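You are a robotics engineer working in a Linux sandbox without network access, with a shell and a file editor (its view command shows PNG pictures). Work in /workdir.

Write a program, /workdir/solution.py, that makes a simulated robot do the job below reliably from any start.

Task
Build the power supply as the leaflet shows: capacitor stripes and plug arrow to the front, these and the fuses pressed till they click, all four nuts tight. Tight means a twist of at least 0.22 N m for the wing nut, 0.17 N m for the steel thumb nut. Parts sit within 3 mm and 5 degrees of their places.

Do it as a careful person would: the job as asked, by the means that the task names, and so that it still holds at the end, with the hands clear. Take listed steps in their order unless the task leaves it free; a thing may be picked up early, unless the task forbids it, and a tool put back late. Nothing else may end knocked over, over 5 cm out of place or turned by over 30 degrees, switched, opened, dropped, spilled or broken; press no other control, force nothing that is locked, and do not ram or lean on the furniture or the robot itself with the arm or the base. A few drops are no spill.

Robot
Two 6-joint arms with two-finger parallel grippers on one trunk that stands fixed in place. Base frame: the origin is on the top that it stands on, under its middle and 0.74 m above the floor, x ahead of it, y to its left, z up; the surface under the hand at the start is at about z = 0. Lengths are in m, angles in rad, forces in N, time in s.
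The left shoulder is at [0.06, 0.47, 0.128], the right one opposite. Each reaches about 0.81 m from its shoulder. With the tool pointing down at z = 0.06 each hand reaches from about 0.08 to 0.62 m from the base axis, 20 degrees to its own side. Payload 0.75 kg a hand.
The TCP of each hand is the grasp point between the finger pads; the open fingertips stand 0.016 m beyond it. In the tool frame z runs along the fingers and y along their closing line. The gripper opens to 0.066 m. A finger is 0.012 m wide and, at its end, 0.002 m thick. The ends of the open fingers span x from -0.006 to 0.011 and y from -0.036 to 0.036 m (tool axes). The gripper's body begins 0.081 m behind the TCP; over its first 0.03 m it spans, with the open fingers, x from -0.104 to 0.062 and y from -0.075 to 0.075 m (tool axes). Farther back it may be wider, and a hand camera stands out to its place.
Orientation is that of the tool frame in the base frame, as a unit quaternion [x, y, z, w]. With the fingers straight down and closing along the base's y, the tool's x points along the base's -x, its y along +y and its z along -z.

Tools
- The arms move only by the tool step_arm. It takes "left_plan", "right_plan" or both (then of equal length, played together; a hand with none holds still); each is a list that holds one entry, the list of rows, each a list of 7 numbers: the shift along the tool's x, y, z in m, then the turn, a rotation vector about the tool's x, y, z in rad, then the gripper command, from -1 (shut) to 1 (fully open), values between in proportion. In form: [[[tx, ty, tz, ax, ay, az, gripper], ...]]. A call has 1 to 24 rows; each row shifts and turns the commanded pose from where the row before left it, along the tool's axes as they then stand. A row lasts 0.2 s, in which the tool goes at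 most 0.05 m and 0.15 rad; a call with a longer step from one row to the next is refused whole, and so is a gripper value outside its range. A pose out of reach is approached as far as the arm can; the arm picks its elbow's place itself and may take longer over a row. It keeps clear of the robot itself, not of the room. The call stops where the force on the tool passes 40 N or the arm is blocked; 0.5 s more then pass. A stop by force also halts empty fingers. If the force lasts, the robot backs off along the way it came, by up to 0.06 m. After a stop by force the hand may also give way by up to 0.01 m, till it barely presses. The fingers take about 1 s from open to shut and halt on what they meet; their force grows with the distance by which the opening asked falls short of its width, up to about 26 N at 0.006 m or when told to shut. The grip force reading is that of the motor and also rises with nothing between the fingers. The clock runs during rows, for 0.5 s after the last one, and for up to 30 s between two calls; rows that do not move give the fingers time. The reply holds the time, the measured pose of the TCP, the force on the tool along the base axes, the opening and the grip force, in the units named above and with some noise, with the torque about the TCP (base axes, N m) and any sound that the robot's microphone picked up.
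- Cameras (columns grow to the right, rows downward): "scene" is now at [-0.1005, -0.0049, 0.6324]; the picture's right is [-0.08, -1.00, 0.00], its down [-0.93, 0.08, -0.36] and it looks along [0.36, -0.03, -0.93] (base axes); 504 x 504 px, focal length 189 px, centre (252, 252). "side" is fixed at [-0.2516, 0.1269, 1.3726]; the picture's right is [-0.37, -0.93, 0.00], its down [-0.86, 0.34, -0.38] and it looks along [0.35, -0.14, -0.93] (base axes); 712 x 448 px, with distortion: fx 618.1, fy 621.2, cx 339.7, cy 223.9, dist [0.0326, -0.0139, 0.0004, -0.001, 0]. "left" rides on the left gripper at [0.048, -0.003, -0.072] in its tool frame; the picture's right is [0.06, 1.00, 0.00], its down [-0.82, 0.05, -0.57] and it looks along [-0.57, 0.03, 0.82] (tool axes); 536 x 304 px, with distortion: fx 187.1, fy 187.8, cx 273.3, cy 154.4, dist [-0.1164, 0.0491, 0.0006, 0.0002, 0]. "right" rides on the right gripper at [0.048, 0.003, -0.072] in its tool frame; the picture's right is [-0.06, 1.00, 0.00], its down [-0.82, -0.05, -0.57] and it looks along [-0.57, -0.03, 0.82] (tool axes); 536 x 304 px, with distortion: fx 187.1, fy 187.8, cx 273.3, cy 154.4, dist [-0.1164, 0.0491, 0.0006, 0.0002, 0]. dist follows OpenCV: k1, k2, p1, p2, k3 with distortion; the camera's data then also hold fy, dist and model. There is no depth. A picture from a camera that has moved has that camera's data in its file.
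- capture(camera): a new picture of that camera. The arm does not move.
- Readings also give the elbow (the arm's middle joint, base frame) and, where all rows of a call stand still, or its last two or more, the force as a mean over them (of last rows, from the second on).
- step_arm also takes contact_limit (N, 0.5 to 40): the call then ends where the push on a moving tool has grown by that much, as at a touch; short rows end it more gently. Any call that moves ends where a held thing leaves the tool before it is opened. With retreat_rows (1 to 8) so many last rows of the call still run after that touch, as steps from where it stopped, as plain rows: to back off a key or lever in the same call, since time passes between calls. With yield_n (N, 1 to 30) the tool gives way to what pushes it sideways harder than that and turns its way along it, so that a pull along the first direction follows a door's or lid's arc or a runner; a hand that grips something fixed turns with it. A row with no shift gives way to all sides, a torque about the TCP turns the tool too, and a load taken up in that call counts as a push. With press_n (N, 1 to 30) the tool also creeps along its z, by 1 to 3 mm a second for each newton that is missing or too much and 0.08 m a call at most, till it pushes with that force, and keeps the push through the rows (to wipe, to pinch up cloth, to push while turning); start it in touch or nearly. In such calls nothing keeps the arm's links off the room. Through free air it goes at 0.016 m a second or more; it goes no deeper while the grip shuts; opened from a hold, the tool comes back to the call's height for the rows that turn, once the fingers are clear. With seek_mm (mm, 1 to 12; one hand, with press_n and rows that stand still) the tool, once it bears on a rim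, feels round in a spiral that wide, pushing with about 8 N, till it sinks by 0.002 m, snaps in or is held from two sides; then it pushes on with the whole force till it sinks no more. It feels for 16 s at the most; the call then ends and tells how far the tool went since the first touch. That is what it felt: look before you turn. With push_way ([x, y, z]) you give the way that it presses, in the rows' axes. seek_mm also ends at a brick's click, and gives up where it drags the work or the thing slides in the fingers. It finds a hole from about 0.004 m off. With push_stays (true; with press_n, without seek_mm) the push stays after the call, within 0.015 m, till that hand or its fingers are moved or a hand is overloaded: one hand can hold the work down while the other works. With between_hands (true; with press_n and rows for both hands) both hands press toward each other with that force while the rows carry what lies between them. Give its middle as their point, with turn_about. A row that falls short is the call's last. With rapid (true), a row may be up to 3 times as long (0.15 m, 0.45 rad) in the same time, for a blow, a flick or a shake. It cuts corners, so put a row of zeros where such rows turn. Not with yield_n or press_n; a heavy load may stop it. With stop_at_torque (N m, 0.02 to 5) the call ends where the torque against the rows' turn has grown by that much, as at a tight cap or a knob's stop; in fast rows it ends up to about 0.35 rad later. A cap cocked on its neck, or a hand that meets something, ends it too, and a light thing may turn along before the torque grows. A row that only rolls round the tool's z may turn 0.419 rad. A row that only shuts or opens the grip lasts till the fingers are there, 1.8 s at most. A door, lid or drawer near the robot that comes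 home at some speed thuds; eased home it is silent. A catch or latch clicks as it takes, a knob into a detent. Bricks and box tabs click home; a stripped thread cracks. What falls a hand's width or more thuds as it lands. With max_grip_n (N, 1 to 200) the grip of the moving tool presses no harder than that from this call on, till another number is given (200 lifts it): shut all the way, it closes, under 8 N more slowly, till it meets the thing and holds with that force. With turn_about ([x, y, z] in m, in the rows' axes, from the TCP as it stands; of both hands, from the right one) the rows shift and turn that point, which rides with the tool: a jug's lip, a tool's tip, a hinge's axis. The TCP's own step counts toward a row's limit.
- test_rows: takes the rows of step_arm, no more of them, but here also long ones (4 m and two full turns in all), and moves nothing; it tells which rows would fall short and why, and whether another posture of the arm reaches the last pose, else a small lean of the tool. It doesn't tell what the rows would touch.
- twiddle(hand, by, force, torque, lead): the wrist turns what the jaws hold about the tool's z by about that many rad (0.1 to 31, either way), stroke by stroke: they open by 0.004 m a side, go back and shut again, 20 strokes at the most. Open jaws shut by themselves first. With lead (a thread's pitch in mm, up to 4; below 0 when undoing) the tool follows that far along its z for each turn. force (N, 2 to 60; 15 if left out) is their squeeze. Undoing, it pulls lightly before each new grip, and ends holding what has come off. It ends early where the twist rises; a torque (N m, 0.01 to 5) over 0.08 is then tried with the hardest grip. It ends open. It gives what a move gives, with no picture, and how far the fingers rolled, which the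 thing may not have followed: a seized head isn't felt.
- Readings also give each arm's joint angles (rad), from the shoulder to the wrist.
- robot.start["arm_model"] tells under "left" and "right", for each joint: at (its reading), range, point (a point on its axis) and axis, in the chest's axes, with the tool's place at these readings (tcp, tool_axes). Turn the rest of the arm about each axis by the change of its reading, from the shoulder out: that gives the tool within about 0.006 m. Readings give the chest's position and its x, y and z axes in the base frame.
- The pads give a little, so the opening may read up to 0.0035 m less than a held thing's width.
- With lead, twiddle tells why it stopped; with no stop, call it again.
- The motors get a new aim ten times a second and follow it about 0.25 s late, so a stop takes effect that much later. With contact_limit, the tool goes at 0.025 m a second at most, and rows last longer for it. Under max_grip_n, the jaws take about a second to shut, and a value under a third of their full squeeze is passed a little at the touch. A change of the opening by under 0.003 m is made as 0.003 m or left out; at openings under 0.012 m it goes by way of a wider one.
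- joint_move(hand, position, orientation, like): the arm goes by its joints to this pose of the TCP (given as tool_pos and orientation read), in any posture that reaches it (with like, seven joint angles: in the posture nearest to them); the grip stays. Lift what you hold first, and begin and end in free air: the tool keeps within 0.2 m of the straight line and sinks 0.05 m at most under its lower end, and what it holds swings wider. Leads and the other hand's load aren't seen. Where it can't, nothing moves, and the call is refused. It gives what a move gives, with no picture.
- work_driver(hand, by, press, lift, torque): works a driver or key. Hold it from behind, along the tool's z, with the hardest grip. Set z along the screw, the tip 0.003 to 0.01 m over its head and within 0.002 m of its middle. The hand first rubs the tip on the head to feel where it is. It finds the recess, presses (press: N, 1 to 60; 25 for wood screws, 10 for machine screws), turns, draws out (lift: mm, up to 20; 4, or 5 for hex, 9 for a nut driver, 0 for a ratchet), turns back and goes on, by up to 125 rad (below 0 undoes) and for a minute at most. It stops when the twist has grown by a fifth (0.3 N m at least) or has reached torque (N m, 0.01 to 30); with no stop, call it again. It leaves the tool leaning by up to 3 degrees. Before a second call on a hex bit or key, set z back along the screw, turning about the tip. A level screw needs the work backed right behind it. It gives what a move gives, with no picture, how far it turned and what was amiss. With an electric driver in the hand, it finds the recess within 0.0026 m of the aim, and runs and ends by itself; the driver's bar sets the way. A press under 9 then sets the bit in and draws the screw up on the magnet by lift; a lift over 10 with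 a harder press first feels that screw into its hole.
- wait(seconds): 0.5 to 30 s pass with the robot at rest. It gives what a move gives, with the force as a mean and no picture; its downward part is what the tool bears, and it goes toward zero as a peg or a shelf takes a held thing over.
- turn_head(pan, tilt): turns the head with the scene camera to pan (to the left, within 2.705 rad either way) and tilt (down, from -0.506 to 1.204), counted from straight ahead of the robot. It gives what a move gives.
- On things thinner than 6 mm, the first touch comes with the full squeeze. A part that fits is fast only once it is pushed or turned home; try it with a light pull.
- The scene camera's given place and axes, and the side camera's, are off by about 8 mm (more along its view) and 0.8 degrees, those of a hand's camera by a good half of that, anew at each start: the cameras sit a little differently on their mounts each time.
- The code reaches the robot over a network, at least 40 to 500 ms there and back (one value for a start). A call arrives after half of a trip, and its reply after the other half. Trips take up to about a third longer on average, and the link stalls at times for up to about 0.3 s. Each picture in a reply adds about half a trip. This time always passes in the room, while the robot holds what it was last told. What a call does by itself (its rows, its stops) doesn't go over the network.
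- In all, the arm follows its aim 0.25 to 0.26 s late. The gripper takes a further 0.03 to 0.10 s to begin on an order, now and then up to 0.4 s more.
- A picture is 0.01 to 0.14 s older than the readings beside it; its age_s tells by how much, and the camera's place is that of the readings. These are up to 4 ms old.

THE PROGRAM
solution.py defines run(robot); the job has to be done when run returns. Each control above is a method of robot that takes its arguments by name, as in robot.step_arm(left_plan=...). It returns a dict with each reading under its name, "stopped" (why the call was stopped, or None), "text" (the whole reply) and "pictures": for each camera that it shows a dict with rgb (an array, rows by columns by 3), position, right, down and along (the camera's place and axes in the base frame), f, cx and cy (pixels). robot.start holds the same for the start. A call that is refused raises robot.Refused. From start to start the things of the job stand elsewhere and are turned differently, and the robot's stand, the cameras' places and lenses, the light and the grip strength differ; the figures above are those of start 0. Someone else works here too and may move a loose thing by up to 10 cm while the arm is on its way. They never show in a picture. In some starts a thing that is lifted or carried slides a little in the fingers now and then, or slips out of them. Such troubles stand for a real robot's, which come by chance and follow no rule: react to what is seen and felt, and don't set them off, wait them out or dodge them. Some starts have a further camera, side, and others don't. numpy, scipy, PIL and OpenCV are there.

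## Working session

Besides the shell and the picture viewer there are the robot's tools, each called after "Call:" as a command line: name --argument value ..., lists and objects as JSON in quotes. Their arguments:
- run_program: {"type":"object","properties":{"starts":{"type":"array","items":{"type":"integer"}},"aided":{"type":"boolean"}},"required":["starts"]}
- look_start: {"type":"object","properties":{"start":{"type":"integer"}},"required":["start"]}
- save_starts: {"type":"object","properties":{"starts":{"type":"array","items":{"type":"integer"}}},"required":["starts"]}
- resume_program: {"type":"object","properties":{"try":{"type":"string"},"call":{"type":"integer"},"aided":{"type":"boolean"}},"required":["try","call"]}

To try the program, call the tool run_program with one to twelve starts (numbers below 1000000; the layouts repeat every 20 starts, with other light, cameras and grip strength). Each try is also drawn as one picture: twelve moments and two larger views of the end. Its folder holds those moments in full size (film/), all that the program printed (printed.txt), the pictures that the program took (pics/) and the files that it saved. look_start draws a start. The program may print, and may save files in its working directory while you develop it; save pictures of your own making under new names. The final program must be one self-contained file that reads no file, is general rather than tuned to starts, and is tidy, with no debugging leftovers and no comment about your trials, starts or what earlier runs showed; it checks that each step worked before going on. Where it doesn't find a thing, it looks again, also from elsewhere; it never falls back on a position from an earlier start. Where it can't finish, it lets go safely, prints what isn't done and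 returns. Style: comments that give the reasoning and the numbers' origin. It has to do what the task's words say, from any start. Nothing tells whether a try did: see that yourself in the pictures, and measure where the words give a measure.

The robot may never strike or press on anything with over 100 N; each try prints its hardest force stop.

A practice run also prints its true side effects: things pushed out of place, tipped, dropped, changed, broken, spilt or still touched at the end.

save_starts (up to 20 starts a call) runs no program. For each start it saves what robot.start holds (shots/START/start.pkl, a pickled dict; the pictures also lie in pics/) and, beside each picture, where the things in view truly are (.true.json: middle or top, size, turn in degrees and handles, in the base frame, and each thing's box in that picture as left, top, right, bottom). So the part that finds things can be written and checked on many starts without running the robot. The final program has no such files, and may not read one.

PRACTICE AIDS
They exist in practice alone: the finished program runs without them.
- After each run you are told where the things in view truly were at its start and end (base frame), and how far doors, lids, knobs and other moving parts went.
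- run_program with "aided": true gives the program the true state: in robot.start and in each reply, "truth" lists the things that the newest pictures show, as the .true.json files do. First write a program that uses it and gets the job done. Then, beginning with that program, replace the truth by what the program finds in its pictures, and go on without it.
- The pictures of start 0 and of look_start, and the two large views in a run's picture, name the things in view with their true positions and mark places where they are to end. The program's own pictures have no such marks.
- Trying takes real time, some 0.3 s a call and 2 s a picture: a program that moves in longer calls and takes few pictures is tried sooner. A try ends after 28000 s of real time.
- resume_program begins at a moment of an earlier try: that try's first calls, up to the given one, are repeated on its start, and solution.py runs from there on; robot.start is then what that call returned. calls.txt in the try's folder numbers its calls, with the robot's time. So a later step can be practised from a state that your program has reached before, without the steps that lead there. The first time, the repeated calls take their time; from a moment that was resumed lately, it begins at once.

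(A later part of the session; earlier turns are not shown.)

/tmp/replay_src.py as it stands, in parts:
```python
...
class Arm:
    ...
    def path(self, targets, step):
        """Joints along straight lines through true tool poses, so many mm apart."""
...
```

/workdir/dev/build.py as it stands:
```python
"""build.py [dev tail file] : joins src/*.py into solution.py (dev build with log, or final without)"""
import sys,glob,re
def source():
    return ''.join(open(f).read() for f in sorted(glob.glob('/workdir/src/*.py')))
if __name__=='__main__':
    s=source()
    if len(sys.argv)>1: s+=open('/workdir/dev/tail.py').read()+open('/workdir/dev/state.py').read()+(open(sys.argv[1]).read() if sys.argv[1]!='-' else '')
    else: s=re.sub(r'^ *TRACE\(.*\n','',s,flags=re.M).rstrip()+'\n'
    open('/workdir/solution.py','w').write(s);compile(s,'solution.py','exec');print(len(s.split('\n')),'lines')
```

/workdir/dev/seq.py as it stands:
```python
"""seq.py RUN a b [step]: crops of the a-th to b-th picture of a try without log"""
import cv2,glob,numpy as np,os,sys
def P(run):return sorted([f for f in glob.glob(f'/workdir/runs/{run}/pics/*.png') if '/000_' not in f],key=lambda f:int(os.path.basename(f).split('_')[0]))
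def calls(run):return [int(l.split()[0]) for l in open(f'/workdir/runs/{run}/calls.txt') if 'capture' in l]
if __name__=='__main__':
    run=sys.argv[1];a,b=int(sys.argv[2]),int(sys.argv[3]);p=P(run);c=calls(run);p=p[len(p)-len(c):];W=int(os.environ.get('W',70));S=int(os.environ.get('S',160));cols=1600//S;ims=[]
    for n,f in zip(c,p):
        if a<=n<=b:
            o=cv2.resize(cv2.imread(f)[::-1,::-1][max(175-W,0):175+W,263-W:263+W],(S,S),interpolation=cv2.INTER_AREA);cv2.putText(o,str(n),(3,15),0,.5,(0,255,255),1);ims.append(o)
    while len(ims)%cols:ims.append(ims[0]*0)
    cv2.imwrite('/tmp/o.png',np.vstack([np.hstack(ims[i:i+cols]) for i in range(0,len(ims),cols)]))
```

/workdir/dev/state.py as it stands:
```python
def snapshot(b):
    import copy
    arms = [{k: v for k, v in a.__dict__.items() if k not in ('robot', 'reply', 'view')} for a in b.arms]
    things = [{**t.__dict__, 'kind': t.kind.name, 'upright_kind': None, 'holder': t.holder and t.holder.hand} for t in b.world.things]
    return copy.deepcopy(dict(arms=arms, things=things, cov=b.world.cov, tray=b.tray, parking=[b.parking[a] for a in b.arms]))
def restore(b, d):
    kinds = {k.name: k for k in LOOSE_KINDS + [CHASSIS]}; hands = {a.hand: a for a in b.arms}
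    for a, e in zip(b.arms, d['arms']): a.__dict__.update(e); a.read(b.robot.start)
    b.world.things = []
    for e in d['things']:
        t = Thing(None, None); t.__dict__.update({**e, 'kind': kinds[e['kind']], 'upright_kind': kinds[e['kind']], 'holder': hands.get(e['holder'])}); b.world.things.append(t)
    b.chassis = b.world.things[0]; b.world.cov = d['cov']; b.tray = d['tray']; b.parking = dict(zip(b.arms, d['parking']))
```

```bash
cd /workdir; grep -v "confirm\|approach\|grip\|  twist" runs/043_start88/said.txt | cut -c1-150
```

```text
[1 0s]   SKEW 2.98
[7 1057s]   taken 23.5 [ 2.08  0.   40.25] [ 1.97  0.09 40.24]
[10 1061s]   left True 0.46 0.36 [-0.09 -0.18  1.1 ]
[10 1061s]   SKEW 1.03
[16 1068s]   taken 23.5 [-0.18  0.   40.04] [-1.08 -0.04 39.96]
[19 1072s]   left True 0.47 0.36 [-0.18 -0.52  1.08]
[19 1072s] TWISTED BY 8
[19 1072s]   SKEW 8.3
[25 1078s]   taken 23.5 [ 1.56  0.   39.56] [ 1.22  0.09 39.55]
[28 1082s]   left True 0.47 0.36 [ 0.36 -0.08  1.07]
[28 1082s]   SKEW 0.24
[38 1093s]   taken 23.5 [ 0.9   0.   37.27] [ 0.87  0.08 37.27]
[41 1098s]   left True 0.45 0.33 [ 0.31 -0.11  1.19]
[41 1098s] TWISTED BY -8
[41 1098s]   SKEW -6.31
[47 1104s]   taken 23.5 [ 0.9   0.   39.22] [ 1.28  0.03 39.23]
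[50 1108s]   left True 0.46 0.35 [ 0.3  -0.29  1.2 ]
[50 1108s]   SKEW 0.02
[56 1114s]   taken 23.5 [ 1.67  0.   38.88] [ 1.98  0.01 38.89]
[59 1118s]   left False 0.28 0.2 [-0.04 -0.02  1.1 ]
[59 1118s] TWISTED BY 12
[59 1118s]   SKEW 11.58
[65 1125s]   taken 23.5 [ 2.43  0.   38.71] [ 2.46  0.13 38.7 ]
[68 1129s]   left True 0.47 0.36 [ 0.29 -0.01  1.19]
[68 1129s]   SKEW 0.74
[74 1136s]   taken 23.5 [ 0.39  0.   38.69] [-0.5  -0.04 38.62]
[77 1140s]   left True 0.48 0.37 [-0.1   0.11  1.12]
[77 1140s] TWISTED BY -5
[77 1140s]   SKEW -4.79
[83 1146s]   taken 23.5 [ 1.51  0.   39.27] [ 1.4  -0.01 39.25]
[86 1150s]   left True 0.47 0.35 [-0.16 -0.39  1.1 ]
[86 1150s]   SKEW -0.22
[92 1157s]   taken 23.5 [ 2.62  0.   41.29] [ 1.6  -0.02 41.23]
[95 1161s]   left True 0.32 0.21 [ 0.52 -0.02  0.94]
[95 1161s] TWISTED BY 20
[95 1161s]   SKEW 19.79
[101 1168s]   taken 23.5 [ 1.3   0.   38.65] [ 1.4   0.07 38.65]
[104 1172s]   left True 0.46 0.35 [0.11 0.14 1.15]
[104 1172s]   SKEW 1.28
[110 1178s]   taken 23.5 [ 1.8   0.   38.38] [ 1.72  0.03 38.37]
[113 1182s]   left True 0.35 0.23 [0.6  0.58 0.9 ]
[113 1182s] TWISTED BY -15
[113 1182s]   SKEW -13.64
[119 1188s]   taken 23.5 [ 1.94  0.   39.71] [ 2.06 -0.03 39.7 ]
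[122 1192s]   left True 0.47 0.35 [-0.04 -0.26  1.08]
[122 1192s]   SKEW 0.13
[126 1199s]   bear 16 [ 0.07 -1.14  0.43] [ 1.  3. 19.]
[127 1200s]    >> heard: snap
[127 1200s]   bear 23 [ 0.08 -0.39 -0.37] [-1. -2. 22.]
[131 1204s] FINAL 0.41
[131 1204s] ===== capacitor
[135 1211s]   stripe 24.78
[137 1212s]   taken 23.5 [ 1.32  0.   38.04] [ 1.68  0.03 38.05]
[139 1215s]   height capacitor 0.0 0.52 0.52
[139 1215s]   lifted 23.5 [ 1.81  0.06 38.15]
[142 1220s]   height capacitor -1.0 0.34 0.29
[144 1222s]   height capacitor 0.0 0.53 0.53
[144 1222s]   over True [-0.28 -0.14  9.49]
[145 1224s]   lower 0 [-0.25 -0.46  4.93] [0. 1. 2.] 
[146 1225s]   lower 0 [-0.23 -0.15  1.78] [-0.  0.  1.] 
[147 1225s]   height capacitor 0.0 0.53 0.53
[148 1227s]   bear 10 [-0.23 -0.25  1.26] [ 1.  2. 13.]
[149 1228s]   bear 15 [-0.28 -0.14  0.98] [-1. -2. 17.]
[150 1230s]   bear 20 [-0.66 -0.15 -2.01] [-1. -1. 18.]
[152 1230s]   height capacitor 2.5 0.54 0.34
[154 1233s]   left True 0.47 0.37 [-0.18 -0.07  1.06]
[154 1233s]   SKEW -1.35
[158 1240s]   bear 16 [-0.26  0.18  0.66] [-1. -2. 17.]
[159 1242s]    >> heard: snap
[159 1242s]   bear 23 [-0.17 -0.04 -0.13] [ 2.  4. 26.]
[163 1246s] FINAL -1.81
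```

```bash
cd /workdir && python3 - <<'E'
import sys;sys.path.insert(0,'dev')
import seq,cv2,numpy as np,glob,os
ims=[]
for s in [123,124,125,126,127,128,129,130,131,132,133,139]:
    p=seq.P(f'040_start{s}')
    for f in (p[-8],p[-1]):
        o=cv2.resize(cv2.imread(f)[::-1,::-1][85:255,165:335],(260,260),interpolation=cv2.INTER_CUBIC);cv2.putText(o,str(s),(3,15),0,.5,(0,255,255),1);ims.append(o)
cv2.imwrite('/tmp/o1.png',np.vstack([np.hstack(ims[i:i+6]) for i in range(0,24,6)]))
E
W=80 S=100 python3 dev/seq.py 040_start139 46 720
```

```text
(no output)
```

View /tmp/o1.png

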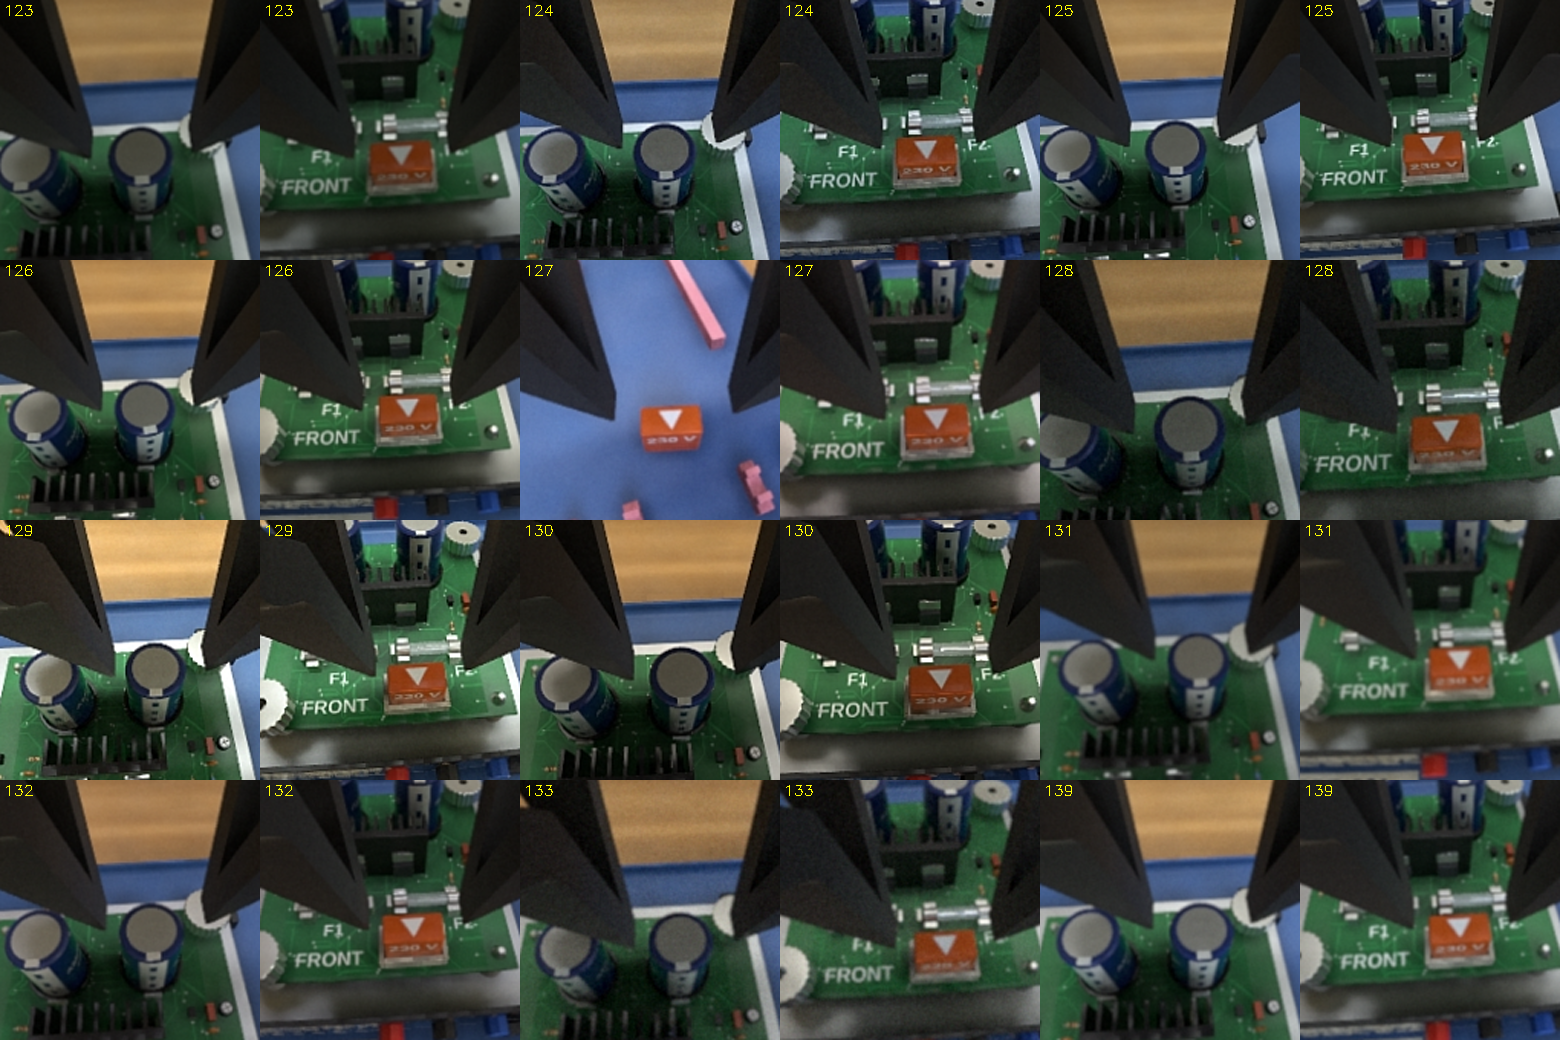

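View /tmp/o.png

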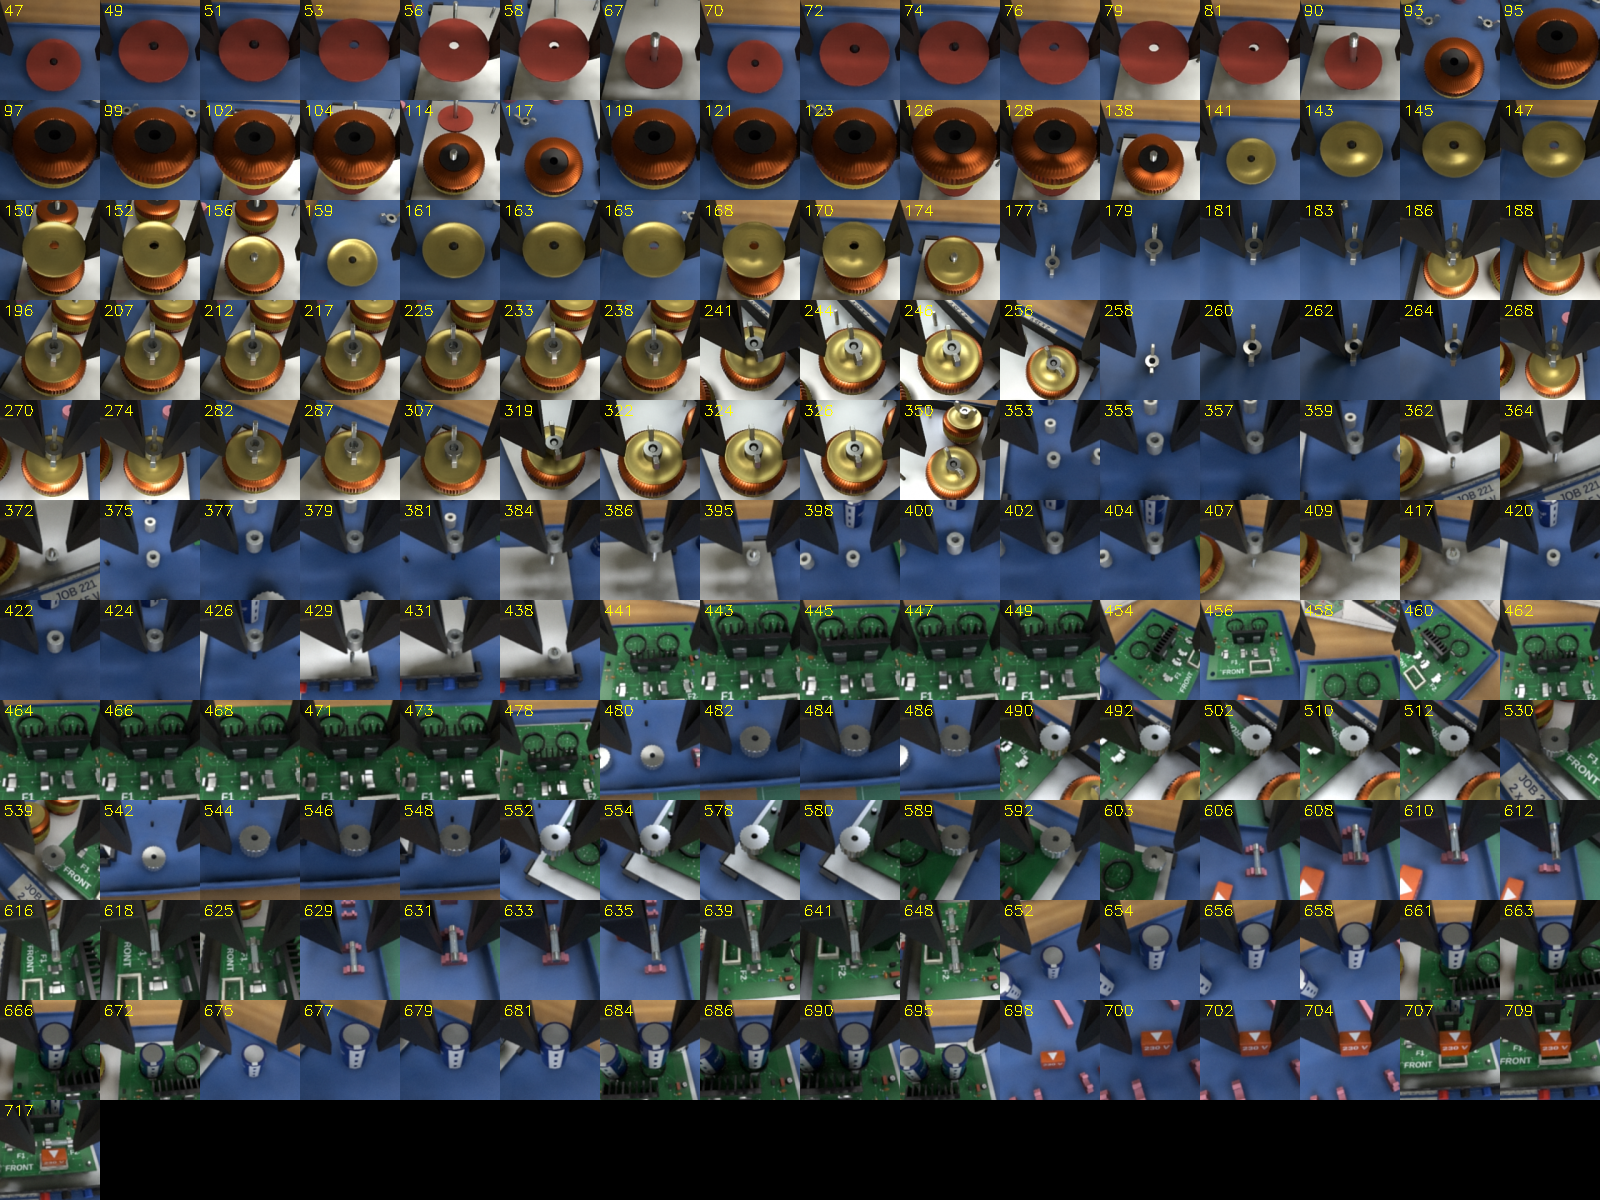

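```bash
cd /workdir && python3 dev/build.py && awk 'length>120' solution.py; grep -n -i "TRACE\|pickle\|open(\|trial\|start [0-9]" solution.py; cp solution.py keep/solution_044.py; cp -r src keep/src_044; rm -rf keep/pics040
```

```text
1976 lines
```

Call:
run_program --starts '[140,141,142,143,144,145,146,147,148,149,150,151]'

```text
start 140: the program ran to its end; ended at 1040 s after 689 calls; force stops 0; side effects: none; picture: runs/044_start140/film.png
truly, at the start (base frame, m): red rubber pad middle [0.327, 0.235, 0.016], turned -90.0 degrees; ring transformer middle [0.203, 0.24, 0.019], turned -90.0 degrees; clamp disc middle [0.32, 0.323, 0.016], turned -90.0 degrees; red rubber pad middle [0.327, 0.153, 0.016], turned -90.0 degrees; ring transformer middle [0.203, 0.153, 0.019], turned -90.0 degrees; clamp disc middle [0.21, 0.323, 0.016], turned -90.0 degrees; white spacer middle [0.28, -0.175, 0.012], turned -90.0 degrees; white spacer middle [0.235, -0.175, 0.012], turned -90.0 degrees; white spacer middle [0.28, -0.223, 0.012], turned -90.0 degrees; white spacer middle [0.235, -0.223, 0.012], turned -90.0 degrees; regulator board middle [0.307, -0.33, 0.031], turned -90.0 degrees; wing nut middle [0.268, 0.277, 0.014], turned -78.0 degrees; wing nut middle [0.268, 0.195, 0.014], turned -103.0 degrees; steel thumb nut middle [0.185, -0.173, 0.012], turned -90.0 degrees; steel thumb nut middle [0.185, -0.227, 0.012], turned -90.0 degrees; blue capacitor middle [0.337, -0.173, 0.025], turned -55.0 degrees
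truly, at the end (base frame, m): red rubber pad middle [0.303, 0.057, 0.015], turned -91.0 degrees; ring transformer middle [0.228, 0.057, 0.031], turned -91.0 degrees; clamp disc middle [0.229, 0.057, 0.046], turned -91.0 degrees; red rubber pad middle [0.229, 0.056, 0.015], turned -91.0 degrees; ring transformer middle [0.301, 0.057, 0.031], turned -91.0 degrees; clamp disc middle [0.301, 0.056, 0.046], turned -90.0 degrees; white spacer middle [0.318, -0.002, 0.021], turned -76.0 degrees; white spacer middle [0.318, -0.107, 0.021], turned -91.0 degrees; white spacer middle [0.212, -0.001, 0.021], turned -106.0 degrees; white spacer middle [0.212, -0.107, 0.021], turned -91.0 degrees; regulator board middle [0.265, -0.054, 0.044], turned -90.0 degrees; wing nut middle [0.228, 0.056, 0.056], turned 66.0 degrees; wing nut middle [0.302, 0.056, 0.056], turned -117.0 degrees; steel thumb nut middle [0.318, -0.108, 0.037], turned 101.0 degrees; steel thumb nut middle [0.212, -0.002, 0.037], turned 112.0 degrees; blue capacitor middle [0.295, -0.077, 0.05], turned -90.0 degrees
The power supply is built.

start 141: the program ran to its end; ended at 1347 s after 770 calls; force stops 0; side effects: none; picture: runs/044_start141/film.png
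truly, at the start (base frame, m): red rubber pad middle [0.327, 0.235, 0.016], turned -90.0 degrees; ring transformer middle [0.203, 0.24, 0.019], turned -90.0 degrees; clamp disc middle [0.32, 0.323, 0.016], turned -90.0 degrees; red rubber pad middle [0.327, 0.153, 0.016], turned -90.0 degrees; ring transformer middle [0.203, 0.153, 0.019], turned -90.0 degrees; clamp disc middle [0.21, 0.323, 0.016], turned -90.0 degrees; white spacer middle [0.28, -0.175, 0.012], turned -90.0 degrees; white spacer middle [0.235, -0.175, 0.012], turned -90.0 degrees; white spacer middle [0.28, -0.223, 0.012], turned -90.0 degrees; white spacer middle [0.235, -0.223, 0.012], turned -90.0 degrees; regulator board middle [0.307, -0.33, 0.031], turned -90.0 degrees; wing nut middle [0.268, 0.277, 0.014], turned -78.0 degrees; wing nut middle [0.268, 0.195, 0.014], turned -103.0 degrees; steel thumb nut middle [0.185, -0.173, 0.012], turned -90.0 degrees; steel thumb nut middle [0.185, -0.227, 0.012], turned -90.0 degrees; blue capacitor middle [0.337, -0.173, 0.025], turned -55.0 degrees
truly, at the end (base frame, m): red rubber pad middle [0.23, 0.056, 0.015], turned -90.0 degrees; ring transformer middle [0.23, 0.057, 0.031], turned -90.0 degrees; clamp disc middle [0.229, 0.056, 0.046], turned -90.0 degrees; red rubber pad middle [0.303, 0.055, 0.015], turned -90.0 degrees; ring transformer middle [0.304, 0.056, 0.031], turned -90.0 degrees; clamp disc middle [0.302, 0.056, 0.046], turned -81.0 degrees; white spacer middle [0.319, -0.108, 0.021], turned -90.0 degrees; white spacer middle [0.213, -0.002, 0.021], turned -105.0 degrees; white spacer middle [0.213, -0.108, 0.021], turned -90.0 degrees; white spacer middle [0.319, -0.001, 0.021], turned -75.0 degrees; regulator board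 middle [0.266, -0.055, 0.044], turned -90.0 degrees; wing nut middle [0.303, 0.056, 0.056], turned 41.0 degrees; wing nut middle [0.229, 0.056, 0.056], turned -113.0 degrees; steel thumb nut middle [0.319, -0.108, 0.037], turned 99.0 degrees; steel thumb nut middle [0.213, -0.002, 0.037], turned 121.0 degrees; blue capacitor middle [0.296, -0.077, 0.05], turned -90.0 degrees
Trying again: the board slipped
Trying again: the hand was stopped in row 2 (right hand): the held thing left the tool; the commanded pose is now the measured one
The power supply is built.

start 142: the program ran to its end; ended at 1347 s after 702 calls; force stops 0; side effects: none; picture: runs/044_start142/film.png
truly, at the start (base frame, m): red rubber pad middle [0.327, 0.235, 0.016], turned -90.0 degrees; ring transformer middle [0.203, 0.24, 0.019], turned -90.0 degrees; clamp disc middle [0.32, 0.323, 0.016], turned -90.0 degrees; red rubber pad middle [0.327, 0.153, 0.016], turned -90.0 degrees; ring transformer middle [0.203, 0.153, 0.019], turned -90.0 degrees; clamp disc middle [0.21, 0.323, 0.016], turned -90.0 degrees; white spacer middle [0.28, -0.175, 0.012], turned -90.0 degrees; white spacer middle [0.235, -0.175, 0.012], turned -90.0 degrees; white spacer middle [0.28, -0.223, 0.012], turned -90.0 degrees; white spacer middle [0.235, -0.223, 0.012], turned -90.0 degrees; regulator board middle [0.307, -0.33, 0.031], turned -90.0 degrees; wing nut middle [0.268, 0.277, 0.014], turned -78.0 degrees; wing nut middle [0.268, 0.195, 0.014], turned -103.0 degrees; steel thumb nut middle [0.185, -0.173, 0.012], turned -90.0 degrees; steel thumb nut middle [0.185, -0.227, 0.012], turned -90.0 degrees; blue capacitor middle [0.337, -0.173, 0.025], turned -55.0 degrees
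truly, at the end (base frame, m): red rubber pad middle [0.23, 0.057, 0.015], turned -90.0 degrees; ring transformer middle [0.303, 0.056, 0.031], turned -89.0 degrees; clamp disc middle [0.229, 0.057, 0.046], turned -105.0 degrees; red rubber pad middle [0.302, 0.057, 0.015], turned -90.0 degrees; ring transformer middle [0.23, 0.056, 0.031], turned -90.0 degrees; clamp disc middle [0.302, 0.056, 0.046], turned -90.0 degrees; white spacer middle [0.213, -0.001, 0.021], turned -105.0 degrees; white spacer middle [0.319, -0.107, 0.021], turned -90.0 degrees; white spacer middle [0.319, -0.002, 0.021], turned -120.0 degrees; white spacer middle [0.213, -0.107, 0.021], turned -90.0 degrees; regulator board middle [0.266, -0.053, 0.044], turned -90.0 degrees; wing nut middle [0.303, 0.057, 0.056], turned 81.0 degrees; wing nut middle [0.229, 0.057, 0.056], turned -113.0 degrees; steel thumb nut middle [0.319, -0.107, 0.037], turned 74.0 degrees; steel thumb nut middle [0.213, -0.001, 0.037], turned 111.0 degrees; blue capacitor middle [0.296, -0.076, 0.05], turned -90.0 degrees
Trying again: the transformer is no longer where it was
The power supply is built.

start 143: the program ran to its end; ended at 1119 s after 699 calls; force stops 0; side effects: none; picture: runs/044_start143/film.png
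truly, at the start (base frame, m): red rubber pad middle [0.327, 0.235, 0.016], turned -90.0 degrees; ring transformer middle [0.203, 0.24, 0.019], turned -90.0 degrees; clamp disc middle [0.32, 0.323, 0.016], turned -90.0 degrees; red rubber pad middle [0.327, 0.153, 0.016], turned -90.0 degrees; ring transformer middle [0.203, 0.153, 0.019], turned -90.0 degrees; clamp disc middle [0.21, 0.323, 0.016], turned -90.0 degrees; white spacer middle [0.28, -0.175, 0.012], turned -90.0 degrees; white spacer middle [0.235, -0.175, 0.012], turned -90.0 degrees; white spacer middle [0.28, -0.223, 0.012], turned -90.0 degrees; white spacer middle [0.235, -0.223, 0.012], turned -90.0 degrees; regulator board middle [0.307, -0.33, 0.031], turned -90.0 degrees; wing nut middle [0.268, 0.277, 0.014], turned -78.0 degrees; wing nut middle [0.268, 0.195, 0.014], turned -103.0 degrees; steel thumb nut middle [0.185, -0.173, 0.012], turned -90.0 degrees; steel thumb nut middle [0.185, -0.227, 0.012], turned -90.0 degrees; blue capacitor middle [0.337, -0.173, 0.025], turned -55.0 degrees
truly, at the end (base frame, m): red rubber pad middle [0.229, 0.057, 0.015], turned -90.0 degrees; ring transformer middle [0.228, 0.056, 0.031], turned -90.0 degrees; clamp disc middle [0.229, 0.056, 0.046], turned -89.0 degrees; red rubber pad middle [0.303, 0.055, 0.015], turned -90.0 degrees; ring transformer middle [0.302, 0.056, 0.031], turned -91.0 degrees; clamp disc middle [0.302, 0.056, 0.046], turned -60.0 degrees; white spacer middle [0.212, -0.002, 0.021], turned -105.0 degrees; white spacer middle [0.318, -0.002, 0.021], turned -75.0 degrees; white spacer middle [0.319, -0.108, 0.021], turned -90.0 degrees; white spacer middle [0.212, -0.108, 0.021], turned -90.0 degrees; regulator board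 middle [0.265, -0.054, 0.044], turned -90.0 degrees; wing nut middle [0.302, 0.056, 0.056], turned 63.0 degrees; wing nut middle [0.228, 0.056, 0.056], turned -119.0 degrees; steel thumb nut middle [0.318, -0.108, 0.037], turned 93.0 degrees; steel thumb nut middle [0.212, -0.002, 0.037], turned 118.0 degrees; blue capacitor middle [0.295, -0.076, 0.05], turned -90.0 degrees
The power supply is built.

start 144: the program ran to its end; ended at 1039 s after 681 calls; force stops 0; side effects: none; picture: runs/044_start144/film.png
truly, at the start (base frame, m): red rubber pad middle [0.327, 0.235, 0.016], turned -90.0 degrees; ring transformer middle [0.203, 0.24, 0.019], turned -90.0 degrees; clamp disc middle [0.32, 0.323, 0.016], turned -90.0 degrees; red rubber pad middle [0.327, 0.153, 0.016], turned -90.0 degrees; ring transformer middle [0.203, 0.153, 0.019], turned -90.0 degrees; clamp disc middle [0.21, 0.323, 0.016], turned -90.0 degrees; white spacer middle [0.28, -0.175, 0.012], turned -90.0 degrees; white spacer middle [0.235, -0.175, 0.012], turned -90.0 degrees; white spacer middle [0.28, -0.223, 0.012], turned -90.0 degrees; white spacer middle [0.235, -0.223, 0.012], turned -90.0 degrees; regulator board middle [0.307, -0.33, 0.031], turned -90.0 degrees; wing nut middle [0.268, 0.277, 0.014], turned -78.0 degrees; wing nut middle [0.268, 0.195, 0.014], turned -103.0 degrees; steel thumb nut middle [0.185, -0.173, 0.012], turned -90.0 degrees; steel thumb nut middle [0.185, -0.227, 0.012], turned -90.0 degrees; blue capacitor middle [0.337, -0.173, 0.025], turned -55.0 degrees
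truly, at the end (base frame, m): red rubber pad middle [0.229, 0.056, 0.015], turned -91.0 degrees; ring transformer middle [0.302, 0.056, 0.031], turned -90.0 degrees; clamp disc middle [0.229, 0.056, 0.046], turned -91.0 degrees; red rubber pad middle [0.302, 0.056, 0.015], turned -90.0 degrees; ring transformer middle [0.228, 0.056, 0.031], turned -90.0 degrees; clamp disc middle [0.301, 0.056, 0.046], turned -95.0 degrees; white spacer middle [0.213, -0.002, 0.021], turned -106.0 degrees; white spacer middle [0.319, -0.001, 0.021], turned -75.0 degrees; white spacer middle [0.318, -0.107, 0.021], turned -91.0 degrees; white spacer middle [0.213, -0.108, 0.021], turned -121.0 degrees; regulator board middle [0.266, -0.055, 0.044], turned -90.0 degrees; wing nut middle [0.302, 0.056, 0.056], turned 69.0 degrees; wing nut middle [0.228, 0.056, 0.056], turned -113.0 degrees; steel thumb nut middle [0.318, -0.108, 0.037], turned 92.0 degrees; steel thumb nut middle [0.212, -0.002, 0.037], turned 116.0 degrees; blue capacitor middle [0.295, -0.077, 0.05], turned -90.0 degrees
The power supply is built.

start 145: the program ran to its end; ended at 1088 s after 701 calls; force stops 0; side effects: none; picture: runs/044_start145/film.png
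truly, at the start (base frame, m): red rubber pad middle [0.327, 0.235, 0.016], turned -90.0 degrees; ring transformer middle [0.203, 0.24, 0.019], turned -90.0 degrees; clamp disc middle [0.32, 0.323, 0.016], turned -90.0 degrees; red rubber pad middle [0.327, 0.153, 0.016], turned -90.0 degrees; ring transformer middle [0.203, 0.153, 0.019], turned -90.0 degrees; clamp disc middle [0.21, 0.323, 0.016], turned -90.0 degrees; white spacer middle [0.28, -0.175, 0.012], turned -90.0 degrees; white spacer middle [0.235, -0.175, 0.012], turned -90.0 degrees; white spacer middle [0.28, -0.223, 0.012], turned -90.0 degrees; white spacer middle [0.235, -0.223, 0.012], turned -90.0 degrees; regulator board middle [0.307, -0.33, 0.031], turned -90.0 degrees; wing nut middle [0.268, 0.277, 0.014], turned -78.0 degrees; wing nut middle [0.268, 0.195, 0.014], turned -103.0 degrees; steel thumb nut middle [0.185, -0.173, 0.012], turned -90.0 degrees; steel thumb nut middle [0.185, -0.227, 0.012], turned -90.0 degrees; blue capacitor middle [0.337, -0.173, 0.025], turned -55.0 degrees
truly, at the end (base frame, m): red rubber pad middle [0.229, 0.055, 0.015], turned -98.0 degrees; ring transformer middle [0.302, 0.057, 0.031], turned -89.0 degrees; clamp disc middle [0.229, 0.056, 0.046], turned -89.0 degrees; red rubber pad middle [0.302, 0.056, 0.015], turned -89.0 degrees; ring transformer middle [0.229, 0.056, 0.031], turned -89.0 degrees; clamp disc middle [0.301, 0.056, 0.046], turned -90.0 degrees; white spacer middle [0.213, -0.108, 0.021], turned -88.0 degrees; white spacer middle [0.318, -0.003, 0.021], turned -67.0 degrees; white spacer middle [0.32, -0.108, 0.021], turned -75.0 degrees; white spacer middle [0.213, -0.003, 0.021], turned -89.0 degrees; regulator board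 middle [0.266, -0.056, 0.044], turned -90.0 degrees; wing nut middle [0.302, 0.056, 0.056], turned 82.0 degrees; wing nut middle [0.228, 0.055, 0.056], turned -112.0 degrees; steel thumb nut middle [0.319, -0.108, 0.037], turned 105.0 degrees; steel thumb nut middle [0.212, -0.003, 0.037], turned 119.0 degrees; blue capacitor middle [0.297, -0.078, 0.05], turned -90.0 degrees
Trying again: the thumb nut is no longer where it was
The power supply is built.

start 146: the program ran to its end; ended at 1067 s after 686 calls; force stops 0; side effects: none; picture: runs/044_start146/film.png
truly, at the start (base frame, m): red rubber pad middle [0.327, 0.235, 0.016], turned -90.0 degrees; ring transformer middle [0.203, 0.24, 0.019], turned -90.0 degrees; clamp disc middle [0.32, 0.323, 0.016], turned -90.0 degrees; red rubber pad middle [0.327, 0.153, 0.016], turned -90.0 degrees; ring transformer middle [0.203, 0.153, 0.019], turned -90.0 degrees; clamp disc middle [0.21, 0.323, 0.016], turned -90.0 degrees; white spacer middle [0.28, -0.175, 0.012], turned -90.0 degrees; white spacer middle [0.235, -0.175, 0.012], turned -90.0 degrees; white spacer middle [0.28, -0.223, 0.012], turned -90.0 degrees; white spacer middle [0.235, -0.223, 0.012], turned -90.0 degrees; regulator board middle [0.307, -0.33, 0.031], turned -90.0 degrees; wing nut middle [0.268, 0.277, 0.014], turned -78.0 degrees; wing nut middle [0.268, 0.195, 0.014], turned -103.0 degrees; steel thumb nut middle [0.185, -0.173, 0.012], turned -90.0 degrees; steel thumb nut middle [0.185, -0.227, 0.012], turned -90.0 degrees; blue capacitor middle [0.337, -0.173, 0.025], turned -55.0 degrees
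truly, at the end (base frame, m): red rubber pad middle [0.229, 0.057, 0.015], turned -90.0 degrees; ring transformer middle [0.302, 0.056, 0.031], turned -92.0 degrees; clamp disc middle [0.23, 0.057, 0.046], turned -60.0 degrees; red rubber pad middle [0.303, 0.056, 0.015], turned -89.0 degrees; ring transformer middle [0.23, 0.057, 0.031], turned -90.0 degrees; clamp disc middle [0.303, 0.057, 0.046], turned -89.0 degrees; white spacer middle [0.213, -0.001, 0.021], turned -90.0 degrees; white spacer middle [0.212, -0.107, 0.021], turned -89.0 degrees; white spacer middle [0.319, -0.107, 0.021], turned -91.0 degrees; white spacer middle [0.319, -0.002, 0.021], turned -41.0 degrees; regulator board middle [0.266, -0.054, 0.044], turned -90.0 degrees; wing nut middle [0.303, 0.057, 0.056], turned 88.0 degrees; wing nut middle [0.229, 0.057, 0.056], turned -114.0 degrees; steel thumb nut middle [0.319, -0.107, 0.037], turned 104.0 degrees; steel thumb nut middle [0.213, -0.001, 0.037], turned 129.0 degrees; blue capacitor middle [0.296, -0.076, 0.05], turned -90.0 degrees
Trying again: the transformer is no longer where it was
The power supply is built.

start 147: the program ran to its end; ended at 1259 s after 730 calls; force stops 1, the hardest at 40 N; side effects: none; picture: runs/044_start147/film.png
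truly, at the start (base frame, m): red rubber pad middle [0.327, 0.235, 0.016], turned -90.0 degrees; ring transformer middle [0.203, 0.24, 0.019], turned -90.0 degrees; clamp disc middle [0.32, 0.323, 0.016], turned -90.0 degrees; red rubber pad middle [0.327, 0.153, 0.016], turned -90.0 degrees; ring transformer middle [0.203, 0.153, 0.019], turned -90.0 degrees; clamp disc middle [0.21, 0.323, 0.016], turned -90.0 degrees; white spacer middle [0.28, -0.175, 0.012], turned -90.0 degrees; white spacer middle [0.235, -0.175, 0.012], turned -90.0 degrees; white spacer middle [0.28, -0.223, 0.012], turned -90.0 degrees; white spacer middle [0.235, -0.223, 0.012], turned -90.0 degrees; regulator board middle [0.307, -0.33, 0.031], turned -90.0 degrees; wing nut middle [0.268, 0.277, 0.014], turned -78.0 degrees; wing nut middle [0.268, 0.195, 0.014], turned -103.0 degrees; steel thumb nut middle [0.185, -0.173, 0.012], turned -90.0 degrees; steel thumb nut middle [0.185, -0.227, 0.012], turned -90.0 degrees; blue capacitor middle [0.337, -0.173, 0.025], turned -55.0 degrees
truly, at the end (base frame, m): red rubber pad middle [0.229, 0.056, 0.015], turned -90.0 degrees; ring transformer middle [0.301, 0.056, 0.031], turned -90.0 degrees; clamp disc middle [0.228, 0.057, 0.046], turned -90.0 degrees; red rubber pad middle [0.302, 0.055, 0.015], turned -90.0 degrees; ring transformer middle [0.228, 0.057, 0.031], turned -90.0 degrees; clamp disc middle [0.301, 0.056, 0.046], turned -96.0 degrees; white spacer middle [0.212, -0.001, 0.021], turned -105.0 degrees; white spacer middle [0.318, -0.108, 0.021], turned -90.0 degrees; white spacer middle [0.319, -0.002, 0.021], turned -123.0 degrees; white spacer middle [0.212, -0.107, 0.021], turned -91.0 degrees; regulator board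 middle [0.265, -0.054, 0.044], turned -90.0 degrees; wing nut middle [0.302, 0.056, 0.056], turned 79.0 degrees; wing nut middle [0.228, 0.056, 0.056], turned -112.0 degrees; steel thumb nut middle [0.318, -0.108, 0.037], turned 115.0 degrees; steel thumb nut middle [0.212, -0.002, 0.037], turned 131.0 degrees; blue capacitor middle [0.295, -0.076, 0.05], turned -90.0 degrees
Trying again: the hand was stopped in row 1 (right hand): the force on the tool passed its limit at 40 N (the readings are from after the stop); the commanded pose is now the measured one
The power supply is built.

start 148: the program ran to its end; ended at 1155 s after 713 calls; force stops 0; side effects: none; picture: runs/044_start148/film.png
truly, at the start (base frame, m): red rubber pad middle [0.327, 0.235, 0.016], turned -90.0 degrees; ring transformer middle [0.203, 0.24, 0.019], turned -90.0 degrees; clamp disc middle [0.32, 0.323, 0.016], turned -90.0 degrees; red rubber pad middle [0.327, 0.153, 0.016], turned -90.0 degrees; ring transformer middle [0.203, 0.153, 0.019], turned -90.0 degrees; clamp disc middle [0.21, 0.323, 0.016], turned -90.0 degrees; white spacer middle [0.28, -0.175, 0.012], turned -90.0 degrees; white spacer middle [0.235, -0.175, 0.012], turned -90.0 degrees; white spacer middle [0.28, -0.223, 0.012], turned -90.0 degrees; white spacer middle [0.235, -0.223, 0.012], turned -90.0 degrees; regulator board middle [0.307, -0.33, 0.031], turned -90.0 degrees; wing nut middle [0.268, 0.277, 0.014], turned -78.0 degrees; wing nut middle [0.268, 0.195, 0.014], turned -103.0 degrees; steel thumb nut middle [0.185, -0.173, 0.012], turned -90.0 degrees; steel thumb nut middle [0.185, -0.227, 0.012], turned -90.0 degrees; blue capacitor middle [0.337, -0.173, 0.025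], turned -55.0 degrees
truly, at the end (base frame, m): red rubber pad middle [0.228, 0.056, 0.015], turned -91.0 degrees; ring transformer middle [0.229, 0.057, 0.031], turned -94.0 degrees; clamp disc middle [0.229, 0.057, 0.046], turned -91.0 degrees; red rubber pad middle [0.302, 0.057, 0.015], turned -90.0 degrees; ring transformer middle [0.301, 0.057, 0.031], turned -90.0 degrees; clamp disc middle [0.302, 0.057, 0.046], turned -95.0 degrees; white spacer middle [0.213, -0.107, 0.021], turned -90.0 degrees; white spacer middle [0.319, -0.001, 0.021], turned -75.0 degrees; white spacer middle [0.319, -0.107, 0.021], turned -91.0 degrees; white spacer middle [0.213, -0.001, 0.021], turned -105.0 degrees; regulator board middle [0.266, -0.055, 0.044], turned -89.0 degrees; wing nut middle [0.302, 0.057, 0.056], turned 79.0 degrees; wing nut middle [0.228, 0.057, 0.056], turned -116.0 degrees; steel thumb nut middle [0.319, -0.107, 0.037], turned 95.0 degrees; steel thumb nut middle [0.213, -0.001, 0.037], turned 117.0 degrees; blue capacitor middle [0.296, -0.076, 0.05], turned -89.0 degrees
The power supply is built.

start 149: the program ran to its end; ended at 1035 s after 724 calls; force stops 0; side effects: none; picture: runs/044_start149/film.png
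truly, at the start (base frame, m): red rubber pad middle [0.327, 0.235, 0.016], turned -90.0 degrees; ring transformer middle [0.203, 0.24, 0.019], turned -90.0 degrees; clamp disc middle [0.32, 0.323, 0.016], turned -90.0 degrees; red rubber pad middle [0.327, 0.153, 0.016], turned -90.0 degrees; ring transformer middle [0.203, 0.153, 0.019], turned -90.0 degrees; clamp disc middle [0.21, 0.323, 0.016], turned -90.0 degrees; white spacer middle [0.28, -0.175, 0.012], turned -90.0 degrees; white spacer middle [0.235, -0.175, 0.012], turned -90.0 degrees; white spacer middle [0.28, -0.223, 0.012], turned -90.0 degrees; white spacer middle [0.235, -0.223, 0.012], turned -90.0 degrees; regulator board middle [0.307, -0.33, 0.031], turned -90.0 degrees; wing nut middle [0.268, 0.277, 0.014], turned -78.0 degrees; wing nut middle [0.268, 0.195, 0.014], turned -103.0 degrees; steel thumb nut middle [0.185, -0.173, 0.012], turned -90.0 degrees; steel thumb nut middle [0.185, -0.227, 0.012], turned -90.0 degrees; blue capacitor middle [0.337, -0.173, 0.025], turned -55.0 degrees
truly, at the end (base frame, m): red rubber pad middle [0.229, 0.057, 0.015], turned -89.0 degrees; ring transformer middle [0.302, 0.056, 0.031], turned -100.0 degrees; clamp disc middle [0.229, 0.057, 0.046], turned -86.0 degrees; red rubber pad middle [0.302, 0.057, 0.015], turned -89.0 degrees; ring transformer middle [0.229, 0.057, 0.031], turned -90.0 degrees; clamp disc middle [0.303, 0.057, 0.046], turned -90.0 degrees; white spacer middle [0.319, -0.107, 0.021], turned -90.0 degrees; white spacer middle [0.213, -0.002, 0.021], turned -105.0 degrees; white spacer middle [0.318, -0.001, 0.021], turned -74.0 degrees; white spacer middle [0.213, -0.107, 0.021], turned -90.0 degrees; regulator board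 middle [0.266, -0.055, 0.044], turned -90.0 degrees; wing nut middle [0.302, 0.057, 0.056], turned 69.0 degrees; wing nut middle [0.228, 0.057, 0.056], turned -123.0 degrees; steel thumb nut middle [0.319, -0.107, 0.037], turned 104.0 degrees; steel thumb nut middle [0.213, -0.001, 0.037], turned 120.0 degrees; blue capacitor middle [0.296, -0.033, 0.05], turned -90.0 degrees
Trying again: the transformer is no longer where it was
The power supply is built.

start 150: the program ran to its end; ended at 1014 s after 699 calls; force stops 0; side effects: none; picture: runs/044_start150/film.png
truly, at the start (base frame, m): red rubber pad middle [0.327, 0.235, 0.016], turned -90.0 degrees; ring transformer middle [0.203, 0.24, 0.019], turned -90.0 degrees; clamp disc middle [0.32, 0.323, 0.016], turned -90.0 degrees; red rubber pad middle [0.327, 0.153, 0.016], turned -90.0 degrees; ring transformer middle [0.203, 0.153, 0.019], turned -90.0 degrees; clamp disc middle [0.21, 0.323, 0.016], turned -90.0 degrees; white spacer middle [0.28, -0.175, 0.012], turned -90.0 degrees; white spacer middle [0.235, -0.175, 0.012], turned -90.0 degrees; white spacer middle [0.28, -0.223, 0.012], turned -90.0 degrees; white spacer middle [0.235, -0.223, 0.012], turned -90.0 degrees; regulator board middle [0.307, -0.33, 0.031], turned -90.0 degrees; wing nut middle [0.268, 0.277, 0.014], turned -78.0 degrees; wing nut middle [0.268, 0.195, 0.014], turned -103.0 degrees; steel thumb nut middle [0.185, -0.173, 0.012], turned -90.0 degrees; steel thumb nut middle [0.185, -0.227, 0.012], turned -90.0 degrees; blue capacitor middle [0.337, -0.173, 0.025], turned -55.0 degrees
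truly, at the end (base frame, m): red rubber pad middle [0.23, 0.056, 0.015], turned -91.0 degrees; ring transformer middle [0.23, 0.056, 0.031], turned -90.0 degrees; clamp disc middle [0.229, 0.057, 0.046], turned -91.0 degrees; red rubber pad middle [0.303, 0.056, 0.015], turned -90.0 degrees; ring transformer middle [0.303, 0.056, 0.031], turned -90.0 degrees; clamp disc middle [0.302, 0.056, 0.046], turned -90.0 degrees; white spacer middle [0.319, -0.002, 0.021], turned -75.0 degrees; white spacer middle [0.212, -0.109, 0.021], turned -90.0 degrees; white spacer middle [0.319, -0.108, 0.021], turned -90.0 degrees; white spacer middle [0.213, -0.003, 0.021], turned -105.0 degrees; regulator board middle [0.265, -0.056, 0.044], turned -90.0 degrees; wing nut middle [0.303, 0.056, 0.056], turned 69.0 degrees; wing nut middle [0.229, 0.056, 0.056], turned -115.0 degrees; steel thumb nut middle [0.213, -0.002, 0.037], turned 122.0 degrees; steel thumb nut middle [0.319, -0.108, 0.037], turned 98.0 degrees; blue capacitor middle [0.295, -0.078, 0.05], turned -90.0 degrees
The power supply is built.

start 151: the program ran to its end; ended at 72 s after 47 calls; force stops 0; side effects: none; picture: runs/044_start151/film.png
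truly, at the start (base frame, m): red rubber pad middle [0.327, 0.235, 0.016], turned -90.0 degrees; ring transformer middle [0.203, 0.24, 0.019], turned -90.0 degrees; clamp disc middle [0.32, 0.323, 0.016], turned -90.0 degrees; red rubber pad middle [0.327, 0.153, 0.016], turned -90.0 degrees; ring transformer middle [0.203, 0.153, 0.019], turned -90.0 degrees; clamp disc middle [0.21, 0.323, 0.016], turned -90.0 degrees; white spacer middle [0.28, -0.175, 0.012], turned -90.0 degrees; white spacer middle [0.235, -0.175, 0.012], turned -90.0 degrees; white spacer middle [0.28, -0.223, 0.012], turned -90.0 degrees; white spacer middle [0.235, -0.223, 0.012], turned -90.0 degrees; regulator board middle [0.307, -0.33, 0.031], turned -90.0 degrees; wing nut middle [0.268, 0.277, 0.014], turned -78.0 degrees; wing nut middle [0.268, 0.195, 0.014], turned -103.0 degrees; steel thumb nut middle [0.185, -0.173, 0.012], turned -90.0 degrees; steel thumb nut middle [0.185, -0.227, 0.012], turned -90.0 degrees; blue capacitor middle [0.337, -0.173, 0.025], turned -55.0 degrees
truly, at the end (base frame, m): red rubber pad middle [0.327, 0.235, 0.016], turned -90.0 degrees; ring transformer middle [0.203, 0.24, 0.019], turned -90.0 degrees; clamp disc middle [0.32, 0.323, 0.016], turned -90.0 degrees; red rubber pad middle [0.327, 0.153, 0.016], turned -90.0 degrees; ring transformer middle [0.203, 0.153, 0.019], turned -90.0 degrees; clamp disc middle [0.21, 0.323, 0.016], turned -90.0 degrees; white spacer middle [0.28, -0.175, 0.012], turned -90.0 degrees; white spacer middle [0.235, -0.175, 0.012], turned -90.0 degrees; white spacer middle [0.28, -0.223, 0.012], turned -90.0 degrees; white spacer middle [0.235, -0.223, 0.012], turned -90.0 degrees; regulator board middle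 [0.307, -0.33, 0.031], turned -90.0 degrees; wing nut middle [0.268, 0.277, 0.014], turned -78.0 degrees; wing nut middle [0.268, 0.195, 0.014], turned -103.0 degrees; steel thumb nut middle [0.185, -0.173, 0.012], turned -90.0 degrees; steel thumb nut middle [0.185, -0.227, 0.012], turned -90.0 degrees; blue capacitor middle [0.337, -0.173, 0.025], turned -55.0 degrees
Stopped: the hands' cameras did not make out the chassis. Not done: pad, pad, transformer, transformer, clamp disc, clamp disc, wing nut, wing nut, spacer, spacer, spacer, spacer, board, thumb nut, thumb nut, fuse, fuse, capacitor, capacitor, plug.
```

```bash
cd /workdir; cmp solution.py keep/solution_044.py; ls runs/044_start151/pics | tr '\n' ' '; ls runs/044_start147/pics | wc -l; python3 - <<'E'
import cv2,glob,numpy as np
p=sorted(glob.glob('runs/044_start151/pics/*.png'));h=[f for f in p if '/000_' not in f]
ims=[cv2.resize(cv2.imread(f)[::-1,::-1],(320,182),interpolation=cv2.INTER_AREA) for f in h]
ims.append(cv2.resize(cv2.imread('runs/044_start151/pics/000_scene.png')[120:302,92:412],(320,182)))
while len(ims)%5:ims.append(ims[0]*0)
cv2.imwrite('/tmp/o.png',np.vstack([np.hstack(ims[i:i+5]) for i in range(0,len(ims),5)]))
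E
```

```text
000_left.json 000_left.png 000_right.json 000_right.png 000_scene.json 000_scene.png 000_side.json 000_side.png 003_right.json 003_right.png 006_right.json 006_right.png 008_right.json 008_right.png 011_right.json 011_right.png 013_right.json 013_right.png 016_right.json 016_right.png 018_right.json 018_right.png 021_right.json 021_right.png 023_right.json 023_right.png 026_right.json 026_right.png 028_right.json 028_right.png 030_left.json 030_left.png 033_left.json 033_left.png 035_left.json 035_left.png 038_left.json 038_left.png 040_left.json 040_left.png 043_left.json 043_left.png 045_left.json 045_left.png 048_left.json 048_left.png 050_left.json 050_left.png 053_left.json 053_left.png 055_left.json 055_left.png 414
```

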